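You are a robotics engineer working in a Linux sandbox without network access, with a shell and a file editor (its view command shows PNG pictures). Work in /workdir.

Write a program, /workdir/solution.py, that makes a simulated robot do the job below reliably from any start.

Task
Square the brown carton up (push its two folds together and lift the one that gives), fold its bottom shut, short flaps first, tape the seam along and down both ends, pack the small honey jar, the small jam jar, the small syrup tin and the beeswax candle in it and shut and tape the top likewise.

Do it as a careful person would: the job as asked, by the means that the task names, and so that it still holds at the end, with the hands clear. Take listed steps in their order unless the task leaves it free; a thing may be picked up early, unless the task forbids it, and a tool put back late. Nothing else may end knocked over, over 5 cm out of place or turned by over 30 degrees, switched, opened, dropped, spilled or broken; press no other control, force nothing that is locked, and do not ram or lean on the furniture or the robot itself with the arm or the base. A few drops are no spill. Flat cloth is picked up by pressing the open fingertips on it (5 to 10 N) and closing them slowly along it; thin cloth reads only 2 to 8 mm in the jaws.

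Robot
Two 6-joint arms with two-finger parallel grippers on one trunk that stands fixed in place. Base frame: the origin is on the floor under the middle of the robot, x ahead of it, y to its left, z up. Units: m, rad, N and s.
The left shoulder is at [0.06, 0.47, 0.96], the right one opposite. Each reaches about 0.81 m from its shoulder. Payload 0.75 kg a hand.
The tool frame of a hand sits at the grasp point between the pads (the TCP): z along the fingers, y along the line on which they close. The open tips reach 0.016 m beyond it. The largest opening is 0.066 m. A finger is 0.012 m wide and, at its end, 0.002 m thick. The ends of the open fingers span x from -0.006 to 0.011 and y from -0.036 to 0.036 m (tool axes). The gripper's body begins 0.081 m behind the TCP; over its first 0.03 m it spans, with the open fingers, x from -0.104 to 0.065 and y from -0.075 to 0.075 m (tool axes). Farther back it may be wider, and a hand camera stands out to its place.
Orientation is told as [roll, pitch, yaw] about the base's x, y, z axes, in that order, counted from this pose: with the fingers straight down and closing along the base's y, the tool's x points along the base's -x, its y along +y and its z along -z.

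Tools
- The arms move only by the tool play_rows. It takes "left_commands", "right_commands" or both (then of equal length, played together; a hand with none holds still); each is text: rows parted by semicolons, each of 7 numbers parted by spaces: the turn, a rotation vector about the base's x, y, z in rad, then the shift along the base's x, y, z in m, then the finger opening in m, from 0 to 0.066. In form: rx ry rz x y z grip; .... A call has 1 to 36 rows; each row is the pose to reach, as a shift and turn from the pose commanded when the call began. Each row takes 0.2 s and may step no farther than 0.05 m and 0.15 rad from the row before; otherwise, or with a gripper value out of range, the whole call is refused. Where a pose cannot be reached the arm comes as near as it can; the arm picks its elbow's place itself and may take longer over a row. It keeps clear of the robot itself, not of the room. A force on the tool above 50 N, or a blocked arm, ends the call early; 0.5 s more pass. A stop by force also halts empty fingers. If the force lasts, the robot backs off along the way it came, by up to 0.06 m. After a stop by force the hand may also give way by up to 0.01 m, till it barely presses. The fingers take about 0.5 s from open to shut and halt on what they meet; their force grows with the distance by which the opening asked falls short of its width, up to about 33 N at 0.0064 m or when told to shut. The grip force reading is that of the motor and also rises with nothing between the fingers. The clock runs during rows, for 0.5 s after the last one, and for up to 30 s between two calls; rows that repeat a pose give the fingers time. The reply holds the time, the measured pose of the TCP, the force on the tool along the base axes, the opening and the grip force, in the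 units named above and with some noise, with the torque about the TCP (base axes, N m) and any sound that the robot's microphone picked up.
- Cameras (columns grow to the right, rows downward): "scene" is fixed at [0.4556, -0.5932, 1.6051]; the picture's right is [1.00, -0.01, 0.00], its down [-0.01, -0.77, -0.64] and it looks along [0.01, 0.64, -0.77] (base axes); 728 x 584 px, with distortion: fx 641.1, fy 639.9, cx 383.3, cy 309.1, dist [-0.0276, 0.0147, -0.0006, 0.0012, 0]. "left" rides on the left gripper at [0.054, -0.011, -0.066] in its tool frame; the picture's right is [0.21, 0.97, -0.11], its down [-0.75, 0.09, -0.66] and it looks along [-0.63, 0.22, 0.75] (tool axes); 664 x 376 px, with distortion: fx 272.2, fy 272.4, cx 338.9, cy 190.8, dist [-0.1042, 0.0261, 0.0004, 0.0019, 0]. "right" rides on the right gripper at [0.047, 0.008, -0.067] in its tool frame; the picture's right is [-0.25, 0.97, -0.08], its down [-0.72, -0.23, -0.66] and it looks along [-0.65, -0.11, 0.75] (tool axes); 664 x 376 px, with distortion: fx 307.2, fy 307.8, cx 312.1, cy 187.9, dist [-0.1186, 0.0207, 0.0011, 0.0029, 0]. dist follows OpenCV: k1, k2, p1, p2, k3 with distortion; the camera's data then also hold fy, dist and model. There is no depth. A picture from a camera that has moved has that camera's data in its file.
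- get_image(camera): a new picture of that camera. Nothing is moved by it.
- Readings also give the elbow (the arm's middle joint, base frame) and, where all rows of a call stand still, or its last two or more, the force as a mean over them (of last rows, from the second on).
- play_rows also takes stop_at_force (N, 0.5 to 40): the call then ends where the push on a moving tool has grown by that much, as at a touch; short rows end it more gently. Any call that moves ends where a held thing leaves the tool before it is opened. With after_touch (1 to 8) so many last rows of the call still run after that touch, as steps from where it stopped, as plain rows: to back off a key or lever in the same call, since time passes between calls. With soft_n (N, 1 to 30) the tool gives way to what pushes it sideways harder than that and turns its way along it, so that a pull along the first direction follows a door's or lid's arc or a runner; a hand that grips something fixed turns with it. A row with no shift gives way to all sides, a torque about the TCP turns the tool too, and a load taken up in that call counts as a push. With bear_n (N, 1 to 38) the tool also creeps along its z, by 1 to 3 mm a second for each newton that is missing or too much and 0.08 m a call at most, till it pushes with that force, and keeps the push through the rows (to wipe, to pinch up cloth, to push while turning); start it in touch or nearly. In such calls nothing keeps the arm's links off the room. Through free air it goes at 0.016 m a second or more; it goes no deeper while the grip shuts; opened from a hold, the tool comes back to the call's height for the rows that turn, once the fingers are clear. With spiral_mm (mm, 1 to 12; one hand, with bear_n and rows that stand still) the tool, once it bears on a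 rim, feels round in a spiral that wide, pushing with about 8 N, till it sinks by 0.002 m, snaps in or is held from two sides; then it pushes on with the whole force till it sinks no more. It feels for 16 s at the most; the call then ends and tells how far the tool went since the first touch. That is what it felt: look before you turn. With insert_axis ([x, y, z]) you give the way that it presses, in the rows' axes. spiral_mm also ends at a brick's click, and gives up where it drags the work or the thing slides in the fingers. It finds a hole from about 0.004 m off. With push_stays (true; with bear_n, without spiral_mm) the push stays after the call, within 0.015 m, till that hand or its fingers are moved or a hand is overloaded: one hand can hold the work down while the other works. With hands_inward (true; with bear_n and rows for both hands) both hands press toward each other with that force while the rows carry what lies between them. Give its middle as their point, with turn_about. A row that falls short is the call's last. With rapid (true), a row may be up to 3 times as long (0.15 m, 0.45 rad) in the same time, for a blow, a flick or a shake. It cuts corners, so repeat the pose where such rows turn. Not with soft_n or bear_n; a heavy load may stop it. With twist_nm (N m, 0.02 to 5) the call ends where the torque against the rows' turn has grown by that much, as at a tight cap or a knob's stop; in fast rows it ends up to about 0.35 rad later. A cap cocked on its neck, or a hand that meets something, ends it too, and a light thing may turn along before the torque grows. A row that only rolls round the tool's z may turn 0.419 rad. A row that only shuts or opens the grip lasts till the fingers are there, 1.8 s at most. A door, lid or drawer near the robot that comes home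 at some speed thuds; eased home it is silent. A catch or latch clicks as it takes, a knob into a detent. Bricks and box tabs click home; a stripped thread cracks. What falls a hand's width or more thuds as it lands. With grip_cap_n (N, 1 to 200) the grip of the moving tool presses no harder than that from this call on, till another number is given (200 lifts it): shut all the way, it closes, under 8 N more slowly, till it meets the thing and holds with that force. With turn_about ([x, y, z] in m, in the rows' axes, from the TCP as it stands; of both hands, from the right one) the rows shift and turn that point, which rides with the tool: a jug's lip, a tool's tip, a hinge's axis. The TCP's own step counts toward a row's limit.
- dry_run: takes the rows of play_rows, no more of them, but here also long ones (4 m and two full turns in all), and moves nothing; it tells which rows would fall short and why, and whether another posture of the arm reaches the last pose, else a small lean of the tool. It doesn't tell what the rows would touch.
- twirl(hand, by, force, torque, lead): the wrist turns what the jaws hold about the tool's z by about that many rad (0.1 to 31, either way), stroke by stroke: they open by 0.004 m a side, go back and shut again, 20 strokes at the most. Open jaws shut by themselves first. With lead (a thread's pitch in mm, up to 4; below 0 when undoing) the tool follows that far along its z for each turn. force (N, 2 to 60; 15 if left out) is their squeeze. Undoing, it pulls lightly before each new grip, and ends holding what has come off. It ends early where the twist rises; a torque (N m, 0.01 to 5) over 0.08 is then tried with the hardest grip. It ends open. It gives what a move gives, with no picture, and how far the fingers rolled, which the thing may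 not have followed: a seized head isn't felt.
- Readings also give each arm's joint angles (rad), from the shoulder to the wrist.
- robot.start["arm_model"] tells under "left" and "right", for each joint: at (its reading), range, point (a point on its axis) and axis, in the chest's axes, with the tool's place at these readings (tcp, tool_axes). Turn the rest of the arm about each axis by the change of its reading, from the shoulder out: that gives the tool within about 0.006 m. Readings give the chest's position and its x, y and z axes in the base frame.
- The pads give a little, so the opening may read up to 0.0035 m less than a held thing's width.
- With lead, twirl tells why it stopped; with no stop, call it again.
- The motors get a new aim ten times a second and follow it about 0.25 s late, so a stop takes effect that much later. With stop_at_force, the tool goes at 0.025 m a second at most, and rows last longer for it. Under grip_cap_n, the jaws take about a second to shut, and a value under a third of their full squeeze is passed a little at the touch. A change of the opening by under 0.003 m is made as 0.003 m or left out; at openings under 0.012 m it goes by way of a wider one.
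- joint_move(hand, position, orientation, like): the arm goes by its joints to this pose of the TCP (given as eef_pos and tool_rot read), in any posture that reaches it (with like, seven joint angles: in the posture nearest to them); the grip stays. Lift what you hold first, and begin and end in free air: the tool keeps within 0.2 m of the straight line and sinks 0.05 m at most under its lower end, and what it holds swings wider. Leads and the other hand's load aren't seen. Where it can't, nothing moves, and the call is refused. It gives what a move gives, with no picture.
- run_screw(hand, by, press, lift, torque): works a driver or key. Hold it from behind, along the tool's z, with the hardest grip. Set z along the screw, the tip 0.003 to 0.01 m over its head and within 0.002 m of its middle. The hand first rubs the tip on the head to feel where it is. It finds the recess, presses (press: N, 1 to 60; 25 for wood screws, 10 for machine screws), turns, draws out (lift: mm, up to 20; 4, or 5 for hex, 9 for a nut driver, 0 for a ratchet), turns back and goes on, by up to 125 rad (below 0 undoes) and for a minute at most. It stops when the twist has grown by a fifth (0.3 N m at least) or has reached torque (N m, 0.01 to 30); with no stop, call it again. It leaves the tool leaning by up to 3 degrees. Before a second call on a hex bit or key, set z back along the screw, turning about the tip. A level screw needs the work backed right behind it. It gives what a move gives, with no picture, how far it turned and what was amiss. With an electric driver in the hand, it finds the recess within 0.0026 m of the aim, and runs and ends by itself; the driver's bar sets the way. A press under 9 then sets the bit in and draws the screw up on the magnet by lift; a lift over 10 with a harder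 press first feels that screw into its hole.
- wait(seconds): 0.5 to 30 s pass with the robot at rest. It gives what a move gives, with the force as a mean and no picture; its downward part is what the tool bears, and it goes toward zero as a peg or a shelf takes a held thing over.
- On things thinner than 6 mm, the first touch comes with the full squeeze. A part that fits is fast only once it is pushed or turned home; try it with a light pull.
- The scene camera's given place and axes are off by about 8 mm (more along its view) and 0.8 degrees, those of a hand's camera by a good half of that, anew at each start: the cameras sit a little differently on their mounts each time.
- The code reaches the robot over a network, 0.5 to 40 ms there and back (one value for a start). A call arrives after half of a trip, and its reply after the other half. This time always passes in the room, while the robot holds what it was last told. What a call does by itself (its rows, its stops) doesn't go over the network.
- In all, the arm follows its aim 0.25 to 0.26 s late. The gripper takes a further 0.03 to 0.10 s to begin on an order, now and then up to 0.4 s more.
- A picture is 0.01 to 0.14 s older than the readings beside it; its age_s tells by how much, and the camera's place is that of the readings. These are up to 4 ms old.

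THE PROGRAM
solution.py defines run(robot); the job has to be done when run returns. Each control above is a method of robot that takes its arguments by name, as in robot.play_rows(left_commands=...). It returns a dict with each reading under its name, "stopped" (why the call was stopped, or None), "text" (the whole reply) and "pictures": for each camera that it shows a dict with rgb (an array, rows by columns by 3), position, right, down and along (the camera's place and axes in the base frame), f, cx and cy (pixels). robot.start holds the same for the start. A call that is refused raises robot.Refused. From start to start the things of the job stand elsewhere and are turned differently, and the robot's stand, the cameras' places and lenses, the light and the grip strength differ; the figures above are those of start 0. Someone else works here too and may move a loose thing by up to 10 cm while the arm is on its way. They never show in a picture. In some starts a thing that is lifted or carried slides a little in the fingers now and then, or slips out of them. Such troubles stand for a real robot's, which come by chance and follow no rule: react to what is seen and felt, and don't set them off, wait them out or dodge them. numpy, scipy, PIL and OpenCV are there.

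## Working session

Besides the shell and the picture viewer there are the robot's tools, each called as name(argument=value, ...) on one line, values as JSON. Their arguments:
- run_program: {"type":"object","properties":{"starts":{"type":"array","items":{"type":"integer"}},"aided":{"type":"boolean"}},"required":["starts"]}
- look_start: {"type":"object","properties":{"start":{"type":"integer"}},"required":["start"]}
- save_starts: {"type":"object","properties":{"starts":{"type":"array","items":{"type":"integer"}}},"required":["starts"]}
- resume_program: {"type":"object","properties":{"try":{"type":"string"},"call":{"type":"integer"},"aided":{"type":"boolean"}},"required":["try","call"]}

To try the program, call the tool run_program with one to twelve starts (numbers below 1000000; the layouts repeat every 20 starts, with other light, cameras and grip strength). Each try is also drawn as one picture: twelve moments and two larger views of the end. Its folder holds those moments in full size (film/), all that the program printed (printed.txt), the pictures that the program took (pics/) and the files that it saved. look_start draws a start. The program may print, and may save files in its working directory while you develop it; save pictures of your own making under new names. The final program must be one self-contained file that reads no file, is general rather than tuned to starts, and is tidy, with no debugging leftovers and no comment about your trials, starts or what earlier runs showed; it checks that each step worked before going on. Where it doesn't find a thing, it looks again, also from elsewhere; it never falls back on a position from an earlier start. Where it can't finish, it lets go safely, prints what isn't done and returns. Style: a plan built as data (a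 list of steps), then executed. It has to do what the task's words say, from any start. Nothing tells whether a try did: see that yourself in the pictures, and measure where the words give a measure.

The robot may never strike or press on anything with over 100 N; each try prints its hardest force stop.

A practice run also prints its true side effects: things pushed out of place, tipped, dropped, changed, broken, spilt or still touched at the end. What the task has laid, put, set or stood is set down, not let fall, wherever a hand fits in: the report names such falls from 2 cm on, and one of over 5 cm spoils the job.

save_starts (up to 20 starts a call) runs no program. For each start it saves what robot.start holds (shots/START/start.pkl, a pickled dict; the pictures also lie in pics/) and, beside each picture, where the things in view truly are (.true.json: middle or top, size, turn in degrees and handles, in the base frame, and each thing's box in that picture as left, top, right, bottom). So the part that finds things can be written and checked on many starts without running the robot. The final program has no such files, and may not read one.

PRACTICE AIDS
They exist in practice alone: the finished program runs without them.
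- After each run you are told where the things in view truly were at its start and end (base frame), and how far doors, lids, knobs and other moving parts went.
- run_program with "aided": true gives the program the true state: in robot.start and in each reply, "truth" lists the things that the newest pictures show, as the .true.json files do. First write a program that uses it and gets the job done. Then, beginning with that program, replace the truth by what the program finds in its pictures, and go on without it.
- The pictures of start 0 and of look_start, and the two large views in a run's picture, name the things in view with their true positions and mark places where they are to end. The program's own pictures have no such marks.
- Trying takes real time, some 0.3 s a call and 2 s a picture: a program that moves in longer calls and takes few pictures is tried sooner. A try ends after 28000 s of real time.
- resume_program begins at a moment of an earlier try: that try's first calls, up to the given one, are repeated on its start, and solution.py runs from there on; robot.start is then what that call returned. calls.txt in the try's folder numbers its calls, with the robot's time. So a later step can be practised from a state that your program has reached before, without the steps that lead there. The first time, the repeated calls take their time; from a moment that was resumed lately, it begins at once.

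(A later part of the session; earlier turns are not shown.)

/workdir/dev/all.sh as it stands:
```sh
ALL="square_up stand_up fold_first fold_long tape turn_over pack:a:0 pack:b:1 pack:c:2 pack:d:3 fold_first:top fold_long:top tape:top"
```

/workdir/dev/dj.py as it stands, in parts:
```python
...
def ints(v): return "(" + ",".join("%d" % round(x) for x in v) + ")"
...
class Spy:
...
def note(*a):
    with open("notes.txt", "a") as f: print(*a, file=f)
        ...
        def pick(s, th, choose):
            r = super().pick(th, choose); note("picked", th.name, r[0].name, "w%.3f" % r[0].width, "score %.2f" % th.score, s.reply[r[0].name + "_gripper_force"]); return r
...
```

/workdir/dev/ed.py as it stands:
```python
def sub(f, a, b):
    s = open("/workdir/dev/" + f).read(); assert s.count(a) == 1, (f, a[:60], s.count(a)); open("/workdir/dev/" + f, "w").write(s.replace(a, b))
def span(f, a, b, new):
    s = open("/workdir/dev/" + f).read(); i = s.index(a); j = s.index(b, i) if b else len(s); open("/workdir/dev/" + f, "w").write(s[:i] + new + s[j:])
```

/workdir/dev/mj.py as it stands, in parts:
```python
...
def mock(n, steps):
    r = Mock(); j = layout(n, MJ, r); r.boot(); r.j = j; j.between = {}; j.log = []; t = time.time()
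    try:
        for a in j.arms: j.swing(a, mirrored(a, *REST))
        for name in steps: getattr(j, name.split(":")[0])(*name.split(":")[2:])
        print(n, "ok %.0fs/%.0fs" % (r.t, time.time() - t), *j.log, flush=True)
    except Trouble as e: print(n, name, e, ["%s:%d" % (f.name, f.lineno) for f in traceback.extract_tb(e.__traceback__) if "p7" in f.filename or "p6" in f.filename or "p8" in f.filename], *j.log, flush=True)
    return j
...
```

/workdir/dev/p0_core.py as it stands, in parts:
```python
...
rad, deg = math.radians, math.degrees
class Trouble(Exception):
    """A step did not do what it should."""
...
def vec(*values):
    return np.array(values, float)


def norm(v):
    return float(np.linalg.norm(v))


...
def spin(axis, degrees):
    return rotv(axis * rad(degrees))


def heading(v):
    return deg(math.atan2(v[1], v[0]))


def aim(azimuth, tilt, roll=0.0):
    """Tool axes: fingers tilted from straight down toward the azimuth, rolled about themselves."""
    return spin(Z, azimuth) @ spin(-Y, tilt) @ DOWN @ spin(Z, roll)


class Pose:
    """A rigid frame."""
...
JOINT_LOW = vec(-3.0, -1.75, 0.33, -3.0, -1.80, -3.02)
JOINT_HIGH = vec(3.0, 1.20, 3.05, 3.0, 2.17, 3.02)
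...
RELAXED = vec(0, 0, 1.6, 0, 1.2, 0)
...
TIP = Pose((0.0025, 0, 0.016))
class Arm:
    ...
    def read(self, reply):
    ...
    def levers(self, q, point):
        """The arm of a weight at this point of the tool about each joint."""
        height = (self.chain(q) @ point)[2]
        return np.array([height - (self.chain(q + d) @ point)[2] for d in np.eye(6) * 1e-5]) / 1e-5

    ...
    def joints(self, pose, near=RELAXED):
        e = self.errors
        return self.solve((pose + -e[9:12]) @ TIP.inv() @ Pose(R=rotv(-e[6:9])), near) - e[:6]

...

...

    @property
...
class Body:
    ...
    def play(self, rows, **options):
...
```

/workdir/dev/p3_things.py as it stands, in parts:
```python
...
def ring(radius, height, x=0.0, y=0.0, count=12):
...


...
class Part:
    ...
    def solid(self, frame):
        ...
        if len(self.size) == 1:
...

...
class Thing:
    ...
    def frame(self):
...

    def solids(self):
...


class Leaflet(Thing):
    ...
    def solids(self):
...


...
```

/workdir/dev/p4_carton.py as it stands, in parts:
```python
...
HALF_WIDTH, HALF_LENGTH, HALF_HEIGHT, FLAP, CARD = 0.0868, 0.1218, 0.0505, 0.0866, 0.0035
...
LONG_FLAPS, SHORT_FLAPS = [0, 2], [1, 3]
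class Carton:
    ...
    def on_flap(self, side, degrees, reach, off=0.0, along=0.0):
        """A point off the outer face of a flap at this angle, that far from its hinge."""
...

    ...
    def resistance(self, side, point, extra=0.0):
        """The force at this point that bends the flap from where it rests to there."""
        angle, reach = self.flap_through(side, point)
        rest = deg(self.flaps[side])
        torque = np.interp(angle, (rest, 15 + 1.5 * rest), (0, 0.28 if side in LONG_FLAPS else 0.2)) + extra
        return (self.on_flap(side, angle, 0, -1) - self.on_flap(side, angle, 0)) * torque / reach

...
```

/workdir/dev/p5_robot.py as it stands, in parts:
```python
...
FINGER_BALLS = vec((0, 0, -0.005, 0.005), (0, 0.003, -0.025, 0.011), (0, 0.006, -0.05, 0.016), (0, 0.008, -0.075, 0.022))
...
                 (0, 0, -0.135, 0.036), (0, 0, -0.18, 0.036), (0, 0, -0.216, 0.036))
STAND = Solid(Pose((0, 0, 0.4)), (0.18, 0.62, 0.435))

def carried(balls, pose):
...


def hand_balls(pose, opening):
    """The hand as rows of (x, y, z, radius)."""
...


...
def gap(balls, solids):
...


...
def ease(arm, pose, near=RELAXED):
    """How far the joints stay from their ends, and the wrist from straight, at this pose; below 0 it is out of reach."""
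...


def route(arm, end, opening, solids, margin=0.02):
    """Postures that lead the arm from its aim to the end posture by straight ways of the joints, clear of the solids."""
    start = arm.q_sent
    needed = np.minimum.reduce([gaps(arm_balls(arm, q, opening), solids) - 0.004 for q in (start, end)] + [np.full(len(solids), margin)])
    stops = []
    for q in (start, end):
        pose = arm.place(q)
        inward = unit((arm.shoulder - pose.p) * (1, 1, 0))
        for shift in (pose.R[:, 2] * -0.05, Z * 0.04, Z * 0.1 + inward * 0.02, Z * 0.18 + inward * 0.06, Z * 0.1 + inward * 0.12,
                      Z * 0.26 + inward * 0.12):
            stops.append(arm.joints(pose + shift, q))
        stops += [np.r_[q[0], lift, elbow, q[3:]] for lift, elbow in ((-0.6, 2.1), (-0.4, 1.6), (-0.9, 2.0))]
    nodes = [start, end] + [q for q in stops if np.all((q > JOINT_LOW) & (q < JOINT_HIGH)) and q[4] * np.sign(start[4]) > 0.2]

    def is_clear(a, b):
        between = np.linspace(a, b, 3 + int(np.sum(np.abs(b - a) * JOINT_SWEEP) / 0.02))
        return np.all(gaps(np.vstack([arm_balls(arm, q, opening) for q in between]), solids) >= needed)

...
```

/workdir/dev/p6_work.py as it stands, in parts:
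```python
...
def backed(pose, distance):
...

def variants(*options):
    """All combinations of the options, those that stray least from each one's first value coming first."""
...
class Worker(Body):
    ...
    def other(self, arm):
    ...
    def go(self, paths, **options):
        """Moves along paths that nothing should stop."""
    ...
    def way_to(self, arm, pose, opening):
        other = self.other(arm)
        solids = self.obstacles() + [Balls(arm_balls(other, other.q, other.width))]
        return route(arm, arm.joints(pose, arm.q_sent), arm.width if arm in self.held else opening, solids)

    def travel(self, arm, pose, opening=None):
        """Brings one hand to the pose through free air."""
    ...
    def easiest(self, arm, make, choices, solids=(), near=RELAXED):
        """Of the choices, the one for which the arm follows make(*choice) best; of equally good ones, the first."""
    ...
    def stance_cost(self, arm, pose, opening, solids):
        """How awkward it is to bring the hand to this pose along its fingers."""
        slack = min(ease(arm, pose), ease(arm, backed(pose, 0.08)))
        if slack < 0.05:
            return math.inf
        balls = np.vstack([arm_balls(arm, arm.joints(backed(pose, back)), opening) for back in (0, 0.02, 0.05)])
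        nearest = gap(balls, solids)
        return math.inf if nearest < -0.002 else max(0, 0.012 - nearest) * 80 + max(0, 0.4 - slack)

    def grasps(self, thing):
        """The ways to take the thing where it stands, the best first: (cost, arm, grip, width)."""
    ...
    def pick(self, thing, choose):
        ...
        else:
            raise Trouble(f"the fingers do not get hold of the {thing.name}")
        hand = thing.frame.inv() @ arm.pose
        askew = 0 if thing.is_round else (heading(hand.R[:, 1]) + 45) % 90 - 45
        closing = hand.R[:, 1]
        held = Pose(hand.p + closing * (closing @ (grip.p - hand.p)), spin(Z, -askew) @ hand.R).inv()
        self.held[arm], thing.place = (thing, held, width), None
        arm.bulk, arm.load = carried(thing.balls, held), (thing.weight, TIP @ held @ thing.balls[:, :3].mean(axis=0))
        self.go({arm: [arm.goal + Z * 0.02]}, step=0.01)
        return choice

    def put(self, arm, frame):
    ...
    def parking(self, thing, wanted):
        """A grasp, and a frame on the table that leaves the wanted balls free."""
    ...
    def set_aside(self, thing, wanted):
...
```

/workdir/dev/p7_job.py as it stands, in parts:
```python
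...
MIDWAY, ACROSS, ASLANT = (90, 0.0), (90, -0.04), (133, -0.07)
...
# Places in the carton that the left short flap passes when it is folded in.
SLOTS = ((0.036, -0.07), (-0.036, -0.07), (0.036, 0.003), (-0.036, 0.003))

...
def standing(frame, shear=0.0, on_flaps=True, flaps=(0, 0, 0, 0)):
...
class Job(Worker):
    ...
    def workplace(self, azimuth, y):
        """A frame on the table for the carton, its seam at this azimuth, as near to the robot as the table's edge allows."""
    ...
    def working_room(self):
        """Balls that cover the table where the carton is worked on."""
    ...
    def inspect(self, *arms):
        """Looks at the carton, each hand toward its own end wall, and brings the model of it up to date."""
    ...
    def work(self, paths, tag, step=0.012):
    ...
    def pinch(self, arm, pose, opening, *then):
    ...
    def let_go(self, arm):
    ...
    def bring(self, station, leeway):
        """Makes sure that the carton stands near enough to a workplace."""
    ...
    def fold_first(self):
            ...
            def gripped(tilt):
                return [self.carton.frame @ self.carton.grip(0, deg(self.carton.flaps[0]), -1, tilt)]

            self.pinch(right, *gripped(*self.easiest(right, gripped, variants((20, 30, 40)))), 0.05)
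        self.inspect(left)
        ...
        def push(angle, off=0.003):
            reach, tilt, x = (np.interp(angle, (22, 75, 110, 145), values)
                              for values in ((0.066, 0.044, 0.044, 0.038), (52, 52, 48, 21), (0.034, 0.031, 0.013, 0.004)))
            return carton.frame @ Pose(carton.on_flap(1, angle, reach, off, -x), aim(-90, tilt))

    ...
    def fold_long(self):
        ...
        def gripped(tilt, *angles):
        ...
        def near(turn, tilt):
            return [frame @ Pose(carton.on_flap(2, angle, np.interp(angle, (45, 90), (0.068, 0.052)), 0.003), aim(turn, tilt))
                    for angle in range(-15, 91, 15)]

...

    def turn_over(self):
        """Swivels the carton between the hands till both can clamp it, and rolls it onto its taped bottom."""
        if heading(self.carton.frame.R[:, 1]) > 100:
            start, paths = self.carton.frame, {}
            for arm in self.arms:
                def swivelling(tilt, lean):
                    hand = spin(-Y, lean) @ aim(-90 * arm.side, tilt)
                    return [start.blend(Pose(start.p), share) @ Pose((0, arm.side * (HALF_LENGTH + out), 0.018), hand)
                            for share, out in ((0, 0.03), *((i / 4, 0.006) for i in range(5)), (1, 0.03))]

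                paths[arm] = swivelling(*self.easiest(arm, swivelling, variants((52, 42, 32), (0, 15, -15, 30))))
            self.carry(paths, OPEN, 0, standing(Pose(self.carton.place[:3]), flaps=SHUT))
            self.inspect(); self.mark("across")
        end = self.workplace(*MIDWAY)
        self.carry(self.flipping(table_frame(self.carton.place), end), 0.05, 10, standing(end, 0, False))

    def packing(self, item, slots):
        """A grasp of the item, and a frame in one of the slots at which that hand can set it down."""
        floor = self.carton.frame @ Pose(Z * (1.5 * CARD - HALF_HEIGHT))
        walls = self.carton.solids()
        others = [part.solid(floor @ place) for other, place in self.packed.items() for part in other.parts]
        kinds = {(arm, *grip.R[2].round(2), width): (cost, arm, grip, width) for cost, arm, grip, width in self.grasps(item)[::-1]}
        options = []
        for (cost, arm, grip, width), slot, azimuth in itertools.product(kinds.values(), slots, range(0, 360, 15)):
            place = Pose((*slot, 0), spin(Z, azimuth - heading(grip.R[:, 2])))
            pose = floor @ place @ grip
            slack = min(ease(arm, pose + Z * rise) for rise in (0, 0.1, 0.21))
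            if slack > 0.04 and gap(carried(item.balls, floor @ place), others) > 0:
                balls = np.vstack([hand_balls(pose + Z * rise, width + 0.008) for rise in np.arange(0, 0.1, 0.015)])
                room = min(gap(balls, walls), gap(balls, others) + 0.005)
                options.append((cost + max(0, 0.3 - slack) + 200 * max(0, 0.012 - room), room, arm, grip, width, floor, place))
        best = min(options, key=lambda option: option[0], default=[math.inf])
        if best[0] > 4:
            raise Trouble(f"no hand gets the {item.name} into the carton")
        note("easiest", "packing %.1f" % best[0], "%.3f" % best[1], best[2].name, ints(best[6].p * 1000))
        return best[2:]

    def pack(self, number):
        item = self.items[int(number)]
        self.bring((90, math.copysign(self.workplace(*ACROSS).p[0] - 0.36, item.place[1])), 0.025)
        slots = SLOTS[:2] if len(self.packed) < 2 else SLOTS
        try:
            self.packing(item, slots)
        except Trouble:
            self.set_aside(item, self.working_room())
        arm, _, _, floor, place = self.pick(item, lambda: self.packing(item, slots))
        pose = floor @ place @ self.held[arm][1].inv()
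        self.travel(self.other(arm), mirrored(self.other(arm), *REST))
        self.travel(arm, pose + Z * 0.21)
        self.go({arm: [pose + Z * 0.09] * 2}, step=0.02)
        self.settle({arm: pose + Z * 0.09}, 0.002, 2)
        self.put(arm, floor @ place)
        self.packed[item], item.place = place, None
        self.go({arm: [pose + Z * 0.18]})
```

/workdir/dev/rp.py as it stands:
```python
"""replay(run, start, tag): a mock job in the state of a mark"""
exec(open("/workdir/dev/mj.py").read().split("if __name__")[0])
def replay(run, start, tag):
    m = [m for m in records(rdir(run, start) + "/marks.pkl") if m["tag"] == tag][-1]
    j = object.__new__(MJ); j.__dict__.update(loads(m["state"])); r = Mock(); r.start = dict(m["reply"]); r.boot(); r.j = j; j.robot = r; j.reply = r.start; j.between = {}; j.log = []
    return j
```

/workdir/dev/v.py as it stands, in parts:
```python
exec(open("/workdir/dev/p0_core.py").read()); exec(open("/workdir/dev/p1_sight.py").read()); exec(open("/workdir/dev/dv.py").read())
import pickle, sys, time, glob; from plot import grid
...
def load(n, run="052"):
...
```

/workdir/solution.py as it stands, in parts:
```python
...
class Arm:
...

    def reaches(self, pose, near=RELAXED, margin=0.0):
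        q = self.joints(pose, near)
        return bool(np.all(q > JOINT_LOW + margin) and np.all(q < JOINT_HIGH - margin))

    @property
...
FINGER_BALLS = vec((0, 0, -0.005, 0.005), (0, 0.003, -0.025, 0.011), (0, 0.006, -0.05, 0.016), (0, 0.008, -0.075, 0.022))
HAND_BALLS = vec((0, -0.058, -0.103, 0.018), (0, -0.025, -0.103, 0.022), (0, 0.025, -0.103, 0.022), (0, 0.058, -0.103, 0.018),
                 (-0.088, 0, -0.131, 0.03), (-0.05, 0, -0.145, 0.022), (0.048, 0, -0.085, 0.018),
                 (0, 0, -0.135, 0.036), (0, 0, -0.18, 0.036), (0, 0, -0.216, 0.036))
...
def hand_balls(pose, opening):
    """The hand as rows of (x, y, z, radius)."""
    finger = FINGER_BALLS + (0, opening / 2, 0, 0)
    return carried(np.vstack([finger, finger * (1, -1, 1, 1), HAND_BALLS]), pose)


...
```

```bash
cd /workdir/dev; cat > /tmp/e.py <<'E'
from ed import *
span("p5_robot.py", "HAND_BALLS =", "STAND =", '''RAIL_BALLS = vec((0.016, 0.062, -0.11, 0.016), (-0.016, 0.062, -0.11, 0.016), (0, 0.03, -0.115, 0.03))
BODY_BALLS = vec((-0.088, 0, -0.131, 0.03), (-0.05, 0, -0.145, 0.022), (0.05, 0, -0.093, 0.021),
                 (0, 0, -0.135, 0.036), (0, 0, -0.18, 0.036), (0, 0, -0.216, 0.036))
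''')
sub("p5_robot.py", '''    finger = FINGER_BALLS + (0, opening / 2, 0, 0)
    return carried(np.vstack([finger, finger * (1, -1, 1, 1), HAND_BALLS]), pose)''', '''    half = np.vstack([FINGER_BALLS + (0, opening / 2, 0, 0), RAIL_BALLS])
    return carried(np.vstack([half, half * (1, -1, 1, 1), BODY_BALLS]), pose)''')
sub("p0_core.py", '''    def reaches(self, pose, near=RELAXED, margin=0.0):
        q = self.joints(pose, near)
        return bool(np.all(q > JOINT_LOW + margin) and np.all(q < JOINT_HIGH - margin))
''', '''    def strain(self, q):
        """The torque that the arm's weight and its load put on the shoulder."""
        return 6.05 * math.sin(q[1] + 0.165) + 3.43 * math.sin(q[1] + q[2]) + self.load[0] * self.levers(q, self.load[1])[1]
''')
E
grep -n "reaches" p*.py dj.py mj.py lm.py; PYTHONPATH=. python3 /tmp/e.py
cat > t1.py <<'E'
exec(open("rp.py").read())
j = replay(93, 213, "turn_over"); it = j.items[1]
for flare in (0, -14):
  for arm in j.arms:
    C = standing(Pose((0.41, 0.05 * arm.side, j.level)), 2, False, (flare, 0, flare, 0)); floor = C.frame @ Pose(Z * (1.5 * CARD - HALF_HEIGHT)); walls = C.solids(); out = []
    for slot in ((0.028, -0.088), (-0.028, -0.058), (0.028, -0.026), (-0.028, 0.006), *SLOTS):
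        best = {}
        for tilt, roll, az, side in itertools.product((5, 15, 22, 30, 42), (0, 180), range(0, 360, 15), (0, 10, -10)):
            grip = Pose(Z * (it.rim.high - 0.01), aim(0, tilt, roll)) @ TIP
            pose = floor @ Pose((*slot, 0), spin(Z, az) @ spin(X, side)) @ grip
            if min(ease(arm, pose + Z * rise) for rise in (0, 0.1, 0.21)) < 0.04: continue
            balls = np.vstack([hand_balls(pose + Z * rise, 0.06) for rise in np.arange(0, 0.1, 0.015)])
            r = gap(balls[balls[:, 3] > 0.012], walls); best[side != 0] = max(best.get(side != 0, (-1,)), (round(r * 1000), tilt, roll, az, side))
        out.append("%d/%d" % (best[False][0], best[True][0]))
    print(flare, arm.name, *out)
E
python3 t1.py
```

```text
p0_core.py:177:    def reaches(self, pose, near=RELAXED, margin=0.0):
p1_sight.py:56:        """Whether the pixels lie in the picture and off the robot, which is the grey that reaches in from its border."""
p2_flat.py:136:def calibrate(views, place, reaches=(0.06, 0.04, 0.02, 0.01, 0.005, 0.002, 0.0, 0.0)):
p2_flat.py:149:    for reach in reaches:
p3_things.py:229:def refine(thing, views, place, reaches):
p3_things.py:237:    for reach in reaches:
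0 left -1/2 9/8 9/8 9/5 9/6 6/8 9/9 9/9
0 right 7/8 2/5 9/8 9/5 9/8 2/-1 9/9 9/8
-14 left 3/13 15/18 23/18 18/19 10/13 14/16 21/22 16/21
-14 right 10/18 6/12 23/19 23/16 14/16 2/1 21/22 22/17
```

```bash
cd /workdir/dev; cat > /tmp/e.py <<'E'
from ed import *
f = "p7_job.py"
sub(f, "SLOTS = ((0.036, -0.07), (-0.036, -0.07), (0.036, 0.003), (-0.036, 0.003))", "SLOTS = ((0.034, -0.07), (-0.03, -0.052), (0.036, 0.003), (-0.034, 0.011))")
sub(f, "    def packing(self, item, slots):", '''    def flare(self):
        """Bends the long flaps a little outward, so that a hand passes between them."""
        self.bring(MIDWAY, 0.05)
        carton, paths = self.carton, {}
        for arm, side in zip(self.arms, (2, 0)):
            def flaring(tilt, roll):
                return [carton.frame @ carton.grip(side, angle, arm.side, tilt, roll) for angle in (deg(carton.flaps[side]), -14, -30, -30, -14)]

            paths[arm] = flaring(*self.easiest(arm, flaring, variants((35, 42, 28), (0, 180))))
        for arm, path in paths.items():
            self.pinch(arm, path[0], 0.03)
        self.work(paths, "flared")
        carton.flaps[LONG_FLAPS] = rad(-14)
        for arm in self.arms:
            self.let_go(arm)

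    def packing(self, item, slots):''')
sub(f, '''            reach, tilt, x = (np.interp(angle, (22, 75, 110, 145), values)
                              for values in ((0.066, 0.044, 0.044, 0.038), (52, 52, 48, 21), (0.034, 0.031, 0.013, 0.004)))''',
'''            reach, tilt, x = (np.interp(angle, (22, 60, 92, 112, 145), values) for values in
                              ((0.066, 0.066, 0.06, 0.046, 0.038), (52, 52, 62, 48, 21), (0.032, 0.028, 0.028, 0.01, 0.002)))''')
f = "p6_work.py"
sub(f, "        return math.inf if nearest < -0.002 else max(0, 0.012 - nearest) * 80 + max(0, 0.4 - slack)\n",
"""        if nearest < -0.002:
            return math.inf
        return max(0, 0.012 - nearest) * 80 + max(0, 0.4 - slack) + max(0, arm.strain(arm.joints(pose)) - 7.5) * 0.5
""")
sub(f, '''        self.go({arm: [arm.goal + Z * 0.02]}, step=0.01)
        return choice
''', '''        self.heave(arm)
        return choice

    def heave(self, arm):
        """Lifts the hand a little. A stretched arm may be too weak to set its shoulder going; jogs of the forearm then help it in."""
        for _ in range(8):
            q = arm.q - vec(0, 0.045, 0, 0, 0, 0)
            self.play({arm: [(q, arm.grip)] * 2})
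            if arm.q[1] - q[1] < 0.03 or arm.strain(q) < 8:
                return
            self.play({arm: [(q - vec(0, 0, jog, 0, 0, 0), arm.grip) for jog in (0.07, 0.14, 0, 0.14, 0, 0.14, 0, 0.14, 0)]})
            self.play({arm: [(arm.q + vec(0, 0, 1.5, 0, -0.5, 0) * (q[1] + 0.045 - arm.q[1]), arm.grip)]})
''')
E
PYTHONPATH=. python3 /tmp/e.py; sed -i 's/turn_over pack/turn_over flare pack/' all.sh; cat m3 mj_extra.py; V=1 ./m3 > /tmp/m3.txt; cat /tmp/m3.txt | cut -c1-3000
```

```text
#!/bin/bash
cd /workdir/dev; . ./all.sh; (V=1 python3 mj.py "$ALL" $(seq 0 9) > /tmp/a.txt 2>&1 & V=1 python3 mj.py "$ALL" $(seq 10 19) > /tmp/b.txt 2>&1; wait); cat /tmp/a.txt /tmp/b.txt | awk '/^    packing/{p=p" "$3*1000 substr($4,1,1)} /^[0-9A-Z]/{if($2=="ok")printf "%s:%s; ",$1,p; else print "\n"substr($0,1,170),p; p=""}'
LOG = []
def note(*a):
    if a[0] == "easiest" and os.environ.get("V"): print("   ", *a[1:])
def _p(s, arm, *a):
    s.between[arm.name] = 0.0024; Job.pinch(s, arm, *a); s.between[arm.name] = 0
MJ.pinch = _p
def _c(s, *a):
    keep = Arm.pressing; Arm.pressing = lambda arm, pose, *a: pose
    try: Job.crack_open(s, *a)
    finally: Arm.pressing = keep
MJ.crack_open = _c

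0 flare the right hand finds no way to do it ['flare:459', 'easiest:179'] hon(40,28)(38,44) jam(42,-26)(50,-36) can(57,-24)(58,-30) tap(64,-36)(64,-36) jam(50,-36)(47,-51 

1 flare the right hand finds no way to do it ['flare:459', 'easiest:179'] jam(47,22)(58,32) syr(36,24)(32,36) can(49,-32)(56,-34) tap(51,-49)(51,-49) 

2 flare the right hand finds no way to do it ['flare:459', 'easiest:179'] hon(53,17)(61,27) syr(36,23)(32,36) tap(37,-52)(37,-52) 

3 flare the right hand finds no way to do it ['flare:459', 'easiest:179'] hon(55,-18)(58,-42) can(48,-19)(49,-45) tap(58,-31)(58,-31) 

4 flare the right hand finds no way to do it ['flare:459', 'easiest:179'] hon(52,-23)(59,-28) syr(47,38)(55,44) can(35,-26)(35,-37) tap(48,-41)(48,-41) can(35,-38)(41,-52 

5 flare the right hand finds no way to do it ['flare:459', 'easiest:179'] jam(39,18)(50,33) syr(57,20)(61,24) tap(40,-54)(39,-54) 

6 flare the right hand finds no way to do it ['flare:459', 'easiest:179'] jam(53,-22)(49,-40) syr(41,32)(29,33) tap(59,-35)(59,-35) 

7 flare the right hand finds no way to do it ['flare:459', 'easiest:179'] hon(35,25)(29,26) jam(48,26)(58,30) tap(52,-48)(52,-48) 

8 flare the right hand finds no way to do it ['flare:459', 'easiest:179'] hon(37,-32)(34,-39) syr(60,22)(59,38) tap(45,-45)(45,-45) hon(33,-39)(32,-43) 

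9 flare the right hand finds no way to do it ['flare:459', 'easiest:179'] hon(39,23)(50,35) jam(47,24)(59,33) syr(37,-34)(31,-42) tap(48,-53)(48,-53) 

10 flare the right hand finds no way to do it ['flare:459', 'easiest:179'] jam(33,31)(31,36) can(38,-32)(31,-36) tap(41,-48)(41,-48) 

11 flare the right hand finds no way to do it ['flare:459', 'easiest:179'] hon(37,-36)(32,-40) syr(48,29)(50,33) can(44,16)(55,26) tap(39,-53)(39,-53) 

12 flare the right hand finds no way to do it ['flare:459', 'easiest:179'] hon(60,18)(62,23) syr(47,-34)(58,-37) tap(60,-52)(60,-52) 

13 flare the right hand finds no way to do it ['flare:459', 'easiest:179'] hon(37,-34)(31,-39) can(45,25)(49,36) tap(50,-50)(50,-50) 

14 flare the right hand finds no way to do it ['flare:459', 'easiest:179'] syr(39,31)(32,36) tap(42,-42)(43,-43) 

15 flare the right hand finds no way to do it ['flare:459', 'easiest:179'] hon(36,-37)(34,-45) can(51,20)(58,26) tap(60,-53)(60,-53) 

16 flare the right hand finds no way to do it ['flare:459', 'easiest:179'] jam(44,-29)(34,-37) syr(35,28)(31,38) tap(56,-40)(56,-41) jam(33,-38)(31,-42) 

17 flare the right hand finds no way to do it ['flare:459', 'easiest:179'] hon(54,20)(56,32) jam(36,-37)(38,-40) tap(54,-54)(54,-54) jam(38,-41)(32,-43) 

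18 flare the right hand finds no way to do it ['flare:459', 'easiest:179'] jam(40,-38)(44,-43) can(41,34)(49,35) tap(58,-48)(58,-48) 

19 flare the right hand finds no way to do it ['flare:459', 'easiest:179'] hon(47,24)(50,33) jam(54,16)(64,29) can(41,-32)(35,-40) tap(45,-52)(45,-52) can(35,-40)(32,-43) 
```

```bash
cd /workdir/dev; cat > /tmp/e.py <<'E'
from ed import *
f = "p7_job.py"
span(f, "    def flare(self):", "    def packing(", '''    def flare(self):
        """Bends both long flaps a little outward, so that a hand passes between them."""
        self.bring(ACROSS, 0.06)
        carton, paths = self.carton, {}
        for arm, side in zip(self.arms, (2, 0)):
            def flaring(tilt, turn):
                return [carton.frame @ Pose(carton.on_flap(side, angle, 0.066, -0.004), aim(turn - 90 * arm.side, tilt))
                        for angle in (deg(carton.flaps[side]) + 22, -10, -30, -30, 5)]

            paths[arm] = flaring(*self.easiest(arm, flaring, variants((38, 30, 44), (0, -15, -30))))
            self.travel(arm, paths[arm][0], 0.0)
        self.work(paths, "flared")
        carton.flaps[LONG_FLAPS] = rad(-15)

''')
E
PYTHONPATH=. python3 /tmp/e.py; V=1 ./m3 > /tmp/m3.txt; cat /tmp/m3.txt | cut -c1-1000 | grep . | head -8
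```

```text
0 fold_first:top the right arm does not reach [ 0.552 -0.145  0.941] (joints [ 0.38  1.1   0.21  0.6   1.81 -0.96]) ['fold_first:221', 'pinch:142', 'travel:76', 'go:60']   14l 14l 9r 9r 17l 17l 8r 8r
1: 14r 14r 4l 4l 17l 17l 8r 8r; 2: 14l 14l 9r 9r 17l 17l 8r 8r; 3: 14r 14r 4l 4l 17l 17l 8r 8r; 4: 14r 14r 4l 4l 17l 17l 8r 8r; 5: 14r 14r 4l 4l 16l 16l 8r 8r; 6: 15r 15r 9r 9r 17l 17l 12l 12l; 7: 14l 14l 4l 4l 13r 13r 8r 8r; 8: 14r 14r 4l 4l 17l 17l 8r 8r; 9: 14l 14l 4l 4l 13r 13r 8r 8r; 10: 14r 14r 4l 4l 17l 17l 8r 8r; 11: 14r 14r 9r 9r 17l 17l 7l 7l; 
12 pack:d:3 there is no room to set the candle aside ['pack:493', 'set_aside:308', 'pick:220', '<lambda>:308', 'parking:305'] hon(60,18)(62,23) syr(47,-34)(58,-37) tap(60  14l 14l 9r 9r 13r 13r
13: 14r 14r 9r 9r 13l 13l 12l 12l; 14: 14l 14l 9r 9r 17l 17l 8r 8r; 15: 14r 14r 4l 4l 16r 16r 9l 9l; 16: 15r 15r 9r 9r 17l 17l 12l 12l; 17: 14l 14l 9r 9r 11r 11r 15l 15l; 18: 14l 14l 9r 9r 13r 13r 7l 7l; 19: 14l 14l 4l 4l 13r 13r 8r 8r; 
```

```bash
cd /workdir/dev; cat > /tmp/e.py <<'E'
from ed import *
f = "p7_job.py"
sub(f, '''                return [self.carton.frame @ self.carton.grip(0, deg(self.carton.flaps[0]), -1, tilt)]

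            self.pinch(right, *gripped(*self.easiest(right, gripped, variants((20, 30, 40)))), 0.05)''', '''                pose = self.carton.frame @ self.carton.grip(0, deg(self.carton.flaps[0]), -1, tilt)
                return [backed(pose, 0.05), pose]

            self.pinch(right, gripped(*self.easiest(right, gripped, variants((20, 30, 40, 48))))[1], 0.05)''')
sub(f, "            self.bring(ACROSS, 0.06)\n\n", "            self.bring(ACROSS, 0.03)\n\n")
sub(f, "                    for angle in range(-15, 91, 15)]", "                    for angle in np.linspace(deg(carton.flaps[2]) - 15, 90, 8)]")
sub(f, '''                room = min(gap(balls, walls), gap(balls, others) + 0.005)
                options.append((cost + max(0, 0.3 - slack) + 200 * max(0, 0.012 - room), room, arm, grip, width, floor, place))''',
'''                room = gap(balls, walls), gap(balls, others)
                options.append((cost + max(0, 0.3 - slack) + 200 * max(0, 0.016 - room[0]) + 100 * max(0, 0.005 - room[1]), room, arm, grip, width, floor, place))''')
sub(f, '''"%.3f" % best[1], best[2].name''', '''ints(vec(*best[1]) * 1000), best[2].name''')
sub("p4_carton.py", "(rest, 15 + 1.5 * rest)", "(rest, 15 + rest + abs(rest) / 2)")
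E
PYTHONPATH=. python3 /tmp/e.py; sed -i 's/\$3\*1000 substr/$3 substr/' m3; . ./all.sh; V=1 python3 mj.py "$ALL" 0 1 12 15 | grep "packing\|^[0-9]" | uniq | cut -c1-250
```

```text
    packing 0.2 (19,1000) left (-30,-52,0)
    packing 1.3 (11,3) right (34,-70,0)
    packing 0.2 (17,13) left (36,3,0)
    packing 1.0 (17,-4) right (-34,11,0)
0 ok 885s/18s hon(40,28)(38,44) jam(42,-26)(50,-36) can(57,-24)(58,-30) tap(64,-36)(64,-36) jam(50,-36)(47,-51) hon(38,43)(38,2) jam(47,-51)(47,-15) syr(52,37)(45,8) can(57,-30)(41,-6) tap(64,-36)(64,-36)
    packing 0.5 (14,1000) right (34,-70,0)
    packing 1.2 (17,-4) left (-30,-52,0)
    packing 0.2 (17,23) left (36,3,0)
    packing 0.5 (17,0) right (-34,11,0)
1 ok 793s/15s jam(47,22)(58,32) syr(36,24)(32,36) can(49,-32)(56,-34) tap(51,-49)(51,-49) hon(30,-30)(44,-12) jam(57,32)(38,0) syr(32,36)(45,5) can(56,-35)(38,-4) tap(50,-49)(50,-49)
    packing 1.0 (15,1000) left (-30,-52,0)
    packing 2.4 (11,3) right (34,-70,0)
    packing 0.3 (17,10) right (36,3,0)
12 pack:d:3 there is no room to set the candle aside ['pack:494', 'set_aside:308', 'pick:220', '<lambda>:308', 'parking:305'] hon(60,18)(62,23) syr(47,-34)(58,-37) tap(60,-52)(60,-52) hon(62,23)(43,4) jam(68,-38)(48,-16) syr(57,-38)(48,-9)
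    packing 0.5 (14,1000) right (34,-70,0)
    packing 2.1 (14,-3) left (-30,-52,0)
    packing 0.9 (16,11) right (36,3,0)
    packing 1.0 (12,4) left (-34,11,0)
15 ok 795s/13s hon(36,-37)(34,-45) can(51,20)(58,26) tap(60,-53)(60,-53) hon(33,-45)(45,-13) jam(65,20)(40,1) syr(67,-30)(45,-6) can(57,26)(40,7) tap(59,-53)(59,-53)
```

```bash
cd /workdir/dev; cat > /tmp/e.py <<'E'
from ed import *
f = "p7_job.py"
sub(f, "100 * max(0, 0.005 - room[1])", "30 * max(0, 0.005 - room[1])")
sub(f, "            self.set_aside(item, self.working_room())", "            self.set_aside(item, np.array([[*self.carton.frame.p, 0.15], [*item.frame.p, 0.02]]))")
E
PYTHONPATH=. python3 /tmp/e.py; ./m3 | sed 's/\(([^)]*)[lr]\) \1/\1/g; s/,1000//g'; . ./all.sh; ./mkd survey $ALL
```

```text
0: (19)l (11,3)r (17,13)l (17,-4)r; 1: (14)r (17,-4)l (17,23)l (17,0)r; 2: (15)l (11,3)r (17,21)l (17,-4)r; 3: (14)r (17,-4)l (17,23)l (17,0)r; 4: (14)r (14,-3)l (17,23)l (17,0)r; 5: (14)r (17,-4)l (16,11)l (17,0)r; 6: (15)r (13,4)r (17,23)l (17,1)l; 7: (15)l (11,3)l (17,12)r (17,-4)r; 8: (14)r (17,-4)l (17,23)l (17,0)r; 9: (15)l (11,3)l (17,12)r (17,-4)r; 10: (14)r (17,-4)l (17,23)l (17,0)r; 11: (14)r (13,4)r (17,17)l (12,2)l; 
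12 pack:d:3 there is no room to set the candle aside ['pack:494', 'set_aside:308', 'pick:220', '<lambda>:308', 'parking:305'] hon(60,18)(62,23) syr(47,-34)(58,-37) tap(60  (15)l (11,3)r (17,10)r
13: (14)r (13,4)r (19,8)l (17,1)l; 14: (15)l (11,3)r (17,13)l (17,-4)r; 15: (14)r (14,-3)l (16,11)r (12,1)l; 16: (15)r (13,4)r (17,23)l (17,1)l; 17: (15)l (11,3)r (17,10)r (17,1)l; 18: (15)l (11,3)r (17,12)r (17,1)l; 19: (15)l (11,3)l (17,10)r (17,-4)r; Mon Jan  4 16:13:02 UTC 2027
```

```bash
cd /workdir/dev; cat > t1.py <<'E'
exec(open("rp.py").read())
ALL = open("all.sh").read().split('"')[1].split()
j = mock(12, ALL); it = j.items[3]; print(it.place, j.carton.place)
G = j.grasps(it); print(len(G), [("%.1f" % c, a.name[0], round(deg(math.acos(-g.R[2, 2]))), round(heading((it.frame @ g).R[:, 2])), round(g.R[2, 0], 1)) for c, a, g, w in G[:30]])
E
python3 t1.py | cut -c1-900
```

```text
12 pack:d:3 there is no room to set the candle aside ['pack:494', 'set_aside:308', 'pick:220', '<lambda>:308', 'parking:305'] hon(60,18)(62,23) syr(47,-34)(58,-37) tap(60,-52)(60,-52) hon(62,23)(43,4) jam(68,-38)(48,-16) syr(57,-38)(48,-9)
[ 0.684  0.157  0.734 -1.065] [0.455 0.09  0.734 0.   ]
0 []
```

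```bash
cd /workdir/dev; cat > /tmp/e.py <<'E'
from ed import *
f = "p7_job.py"
span(f, "    def packing(self", "        arm, _, _, floor, place = self.pick", '''    def packing(self, item, limit=4.0):
        """A grasp of the item, and a frame in a free slot at which that hand can set it down."""
        floor = self.carton.frame @ Pose(Z * (1.5 * CARD - HALF_HEIGHT))
        walls = self.carton.solids()
        others = [part.solid(floor @ place) for other, place in self.packed.items() for part in other.parts]
        slots = [slot for slot in SLOTS[:2 if len(self.packed) < 2 else 4] if all(norm(place.p[:2] - slot) > 0.03 for place in self.packed.values())]
        kinds = {(arm, *grip.R[2].round(2), width): (cost, arm, grip, width) for cost, arm, grip, width in self.grasps(item)[::-1]}
        options = []
        for (cost, arm, grip, width), slot, azimuth in itertools.product(kinds.values(), slots, range(0, 360, 15)):
            place = Pose((*slot, 0), spin(Z, azimuth - heading(grip.R[:, 2])))
            pose = floor @ place @ grip
            slack = min(ease(arm, pose + Z * rise) for rise in (0, 0.1, 0.21))
            if slack > 0.04 and gap(carried(item.balls, floor @ place), others) > 0:
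                balls = np.vstack([hand_balls(pose + Z * rise, width + 0.008) for rise in np.arange(0, 0.1, 0.015)])
                tightness = 200 * max(0, 0.016 - gap(balls, walls)) + 30 * max(0, 0.005 - gap(balls, others))
                if tightness < limit:
                    options.append((cost + tightness + max(0, 0.3 - slack), (gap(balls, walls), gap(balls, others)), arm, grip, width, floor, place))
        if not options:
            raise Trouble(f"no hand gets the {item.name} into the carton")
        best = min(options, key=lambda option: option[0])
        limit == 4 and note("easiest", "packing %.1f" % best[0], ints(vec(*best[1]) * 1000), best[2].name, ints(best[6].p * 1000))
        return best[2:]

    def shift_for(self, plan, side):
        """Leaves the carton where it is or draws it to where the plan works out, toward that side if it can; tells whether it does."""
        here = self.carton.place
        for y in (None, *vec(0.06, 0.09, 0.02, -0.02, -0.06, -0.09) * side):
            station = (90, y) if y else None
            if station:
                self.carton.place = np.r_[self.workplace(*station).p, 0]
            try:
                plan()
            except Trouble:
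                continue
            finally:
                self.carton.place = here
            if station:
                self.bring(station, 0.02)
            return True
        return False

    def pack(self, number):
        item = self.items[int(number)]
        side = np.sign(item.place[1])
        self.inspect()
        if not any(self.shift_for(lambda: self.packing(item, limit), side) for limit in (1.2, 2.2)):
            wanted = np.c_[[self.workplace(90, 0.09 * side).p, item.frame.p], (0.15, 0.02)]
            self.shift_for(lambda: self.parking(item, wanted), -side)
            self.set_aside(item, wanted)
            self.shift_for(lambda: self.packing(item, 2.2), side)
''')
sub(f, "self.pick(item, lambda: self.packing(item, slots))", "self.pick(item, lambda: self.packing(item))")
sub(f, '''        self.pinch(arm, path[0], 0.03)
        carton.place''', '''        self.pinch(arm, path[0], 0.03); note("easiest", "packing - drag d")
        carton.place''')
E
PYTHONPATH=. python3 /tmp/e.py; ./m3 | sed 's/\(([^)]*)[lr]\) \1/\1/g; s/,1000//g; s/dragd/D/g'; . ./all.sh; ./mkd survey $ALL
```

```text
0: D D (15)l D (13,4)r D (17,17)l D (17,0)r D; 1: D D D (14)r D (17,-4)l (17,23)l D (17,0)r D; 2: D D (15)l D (13,4)r (16,18)l (17,0)r D; 3: D D D (15)r D (17,-4)l (17,23)l D (17,0)r D; 4: D D (14)r D (17,-4)l (17,23)l D (17,0)r D; 5: D D (14)r D (17,-4)l (16,11)l D (17,0)r D; 6: D D (15)r (13,4)r (13,23)l D (17,1)l D D; 7: D (15)l (12,-4)l (17,8)r D (17,0)r D; 8: D D D (14)r D (17,-4)l (17,23)l D (17,0)r D; 9: D (15)l (12,-4)l (17,8)r D (17,0)r D; 10: D D (15)r D (17,-4)l (17,23)l D (17,0)r D; 11: D D (14)r (13,4)r (13,16)l D (17,1)l D D; 12: D D (15)l D (13,4)r (17,6)r D (12,1)l D D; 13: D D D (14)r (13,4)r (16,12)l D (17,1)l D D; 14: D D (15)l D (13,4)r (16,12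)l (17,0)r D; 15: D D (14)r D (14,-3)l D (16,11)r D (12,1)l D D; 16: D D D (15)r (13,4)r (16,18)l D (17,1)l D D; 
17 pack:d:3 the left hand finds no free way ['pack:519', 'travel:73'] hon(54,20)(56,32) jam(36,-37)(38,-40) tap(54,-54)(54,-54) jam(38,-41)(32,-43) hon(56,32)(44,-7) jam(  D D (15)l D (13,4)r (17,6)r D (17,1)l
18: D D (15)l D (13,4)r (17,8)r D (17,1)l D D; 19: D (15)l (12,-4)l (17,6)r (19,-4)r D D; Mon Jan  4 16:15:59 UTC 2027
```

```bash
cd /workdir/dev; cat > /tmp/e.py <<'E'
from ed import *
f = "p5_robot.py"
sub(f, "def route(arm, end, opening, solids, margin=0.02):", "def route(arm, end, opening, solids, margin=0.02, dodges=()):")
sub(f, "                      Z * 0.26 + inward * 0.12):", "                      Z * 0.26 + inward * 0.12, *dodges):")
sub("p6_work.py", """        return route(arm, arm.joints(pose, arm.q_sent), arm.width if arm in self.held else opening, solids)
""", """        task = arm, arm.joints(pose, arm.q_sent), arm.width if arm in self.held else opening, solids
        return route(*task) or route(*task, 0.01, [*ring(0.04, 0.03, count=4), *ring(0.06, 0.2, count=4)])
""")
E
grep -n "def ring" -A3 p*.py; PYTHONPATH=. python3 /tmp/e.py; . ./all.sh; python3 mj.py "$ALL" 17 | cut -c1-100;  ./mkd survey $ALL
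```

```text
p3_things.py:13:def ring(radius, height, x=0.0, y=0.0, count=12):
p3_things.py-14-    angles = np.arange(count) * 2 * np.pi / count
p3_things.py-15-    return np.column_stack([x + radius * np.cos(angles), y + radius * np.sin(angles), np.full(count, height)])
p3_things.py-16-
17 ok 800s/15s hon(54,20)(56,32) jam(36,-37)(38,-40) tap(54,-54)(54,-54) jam(38,-41)(32,-43) hon(56,
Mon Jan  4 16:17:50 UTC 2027
```

resume_program(try="093_start213", call=216, aided=true)

```text
start 213: the program ran to its end; ended at 917 s after 237 calls; force stops 0; side effects: none; picture: runs/096_start213/film.png
truly, at the start (base frame, m): brown carton middle [0.444, 0.042, 0.735], turned -107.0 degrees; small honey jar middle [0.374, -0.336, 0.767], turned 171.0 degrees; brown carton inside top [0.402, 0.055, 0.821], turned -107.0 degrees; small jam jar middle [0.673, -0.358, 0.764], turned -95.0 degrees; small syrup tin middle [0.667, 0.221, 0.768], turned -142.0 degrees; beeswax candle middle [0.449, 0.247, 0.763], turned 96.0 degrees; brown carton back bottom flap middle [0.305, -0.094, 0.745], turned to 0.0 degrees (shut 90.0, open 0.0); brown carton back wall middle [0.395, -0.121, 0.745], turned to 178.0 degrees (shut 90.0, open 0.0); brown carton back top flap middle [0.485, -0.148, 0.745], turned to 0.0 degrees (shut 90.0, open 0.0); brown carton left bottom flap middle [0.368, 0.101, 0.742], turned to 0.0 degrees (shut 90.0, open 0.0); brown carton front bottom flap middle [0.355, 0.069, 0.735], turned to 0.0 degrees (shut 90.0, open 0.0); brown carton left wall middle [0.455, 0.075, 0.742], turned to 2.0 degrees (shut 90.0, open 0.0); brown carton front top flap middle [0.534, 0.014, 0.735], turned to 0.0 degrees (shut 90.0, open 0.0); brown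 carton left top flap middle [0.541, 0.049, 0.742], turned to 0.0 degrees (shut 90.0, open 0.0)
truly, at the end (base frame, m): brown carton middle [0.473, -0.005, 0.785], turned -47.0 degrees; brown carton left top flap middle [0.357, -0.007, 0.832], turned to 90.0 degrees (shut 90.0, open 0.0); brown carton right top flap middle [0.463, -0.123, 0.832], turned to 90.0 degrees (shut 90.0, open 0.0); brown carton left wall middle [0.327, 0.024, 0.785], turned to 89.0 degrees (shut 90.0, open 0.0); brown carton back top flap middle [0.379, -0.096, 0.836], turned to 90.2 degrees (shut 90.0, open 0.0); brown carton front top flap middle [0.441, -0.035, 0.836], turned to 90.3 degrees (shut 90.0, open 0.0); brown carton right wall middle [0.493, -0.155, 0.785], turned to 89.0 degrees (shut 90.0, open 0.0); brown carton back wall middle [0.348, -0.126, 0.785], turned to 91.0 degrees (shut 90.0, open 0.0); brown carton right bottom flap middle [0.463, -0.123, 0.738], turned to 89.7 degrees (shut 90.0, open 0.0); red tape gun middle [0.494, -0.508, 0.762], turned -41.0 degrees; carton leaflet middle [0.765, -0.066, 0.866], turned -103.0 degrees
truly, parts that move: brown carton back bottom flap turns from 90 (shut) to 0 (open) degrees: 0 at the start, -1.8 to 90.3 on the way, 90 at the end; brown carton back wall turns from 90 (shut) to 0 (open) degrees: 178 at the start, 83.1 to 178 on the way, 91 at the end; brown carton back top flap turns from 90 (shut) to 0 (open) degrees: 0 at the start, -20.4 to 90.3 on the way, 90.2 at the end; brown carton left bottom flap turns from 90 (shut) to 0 (open) degrees: 0 at the start, 0 to 149.1 on the way, 89.7 at the end; brown carton front bottom flap turns from 90 (shut) to 0 (open) degrees: 0 at the start, -4 to 90.3 on the way, 90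 at the end; brown carton left wall turns from 90 (shut) to 0 (open) degrees: 2 at the start, 2 to 96.9 on the way, 89 at the end; brown carton front top flap turns from 90 (shut) to 0 (open) degrees: 0 at the start, -9.5 to 90.3 on the way, 90.3 at the end; brown carton left top flap turns from 90 (shut) to 0 (open) degrees: 0 at the start, 0 to 148.9 on the way, 90 at the end
resumed 093_start213 turn_over 0.0004
```

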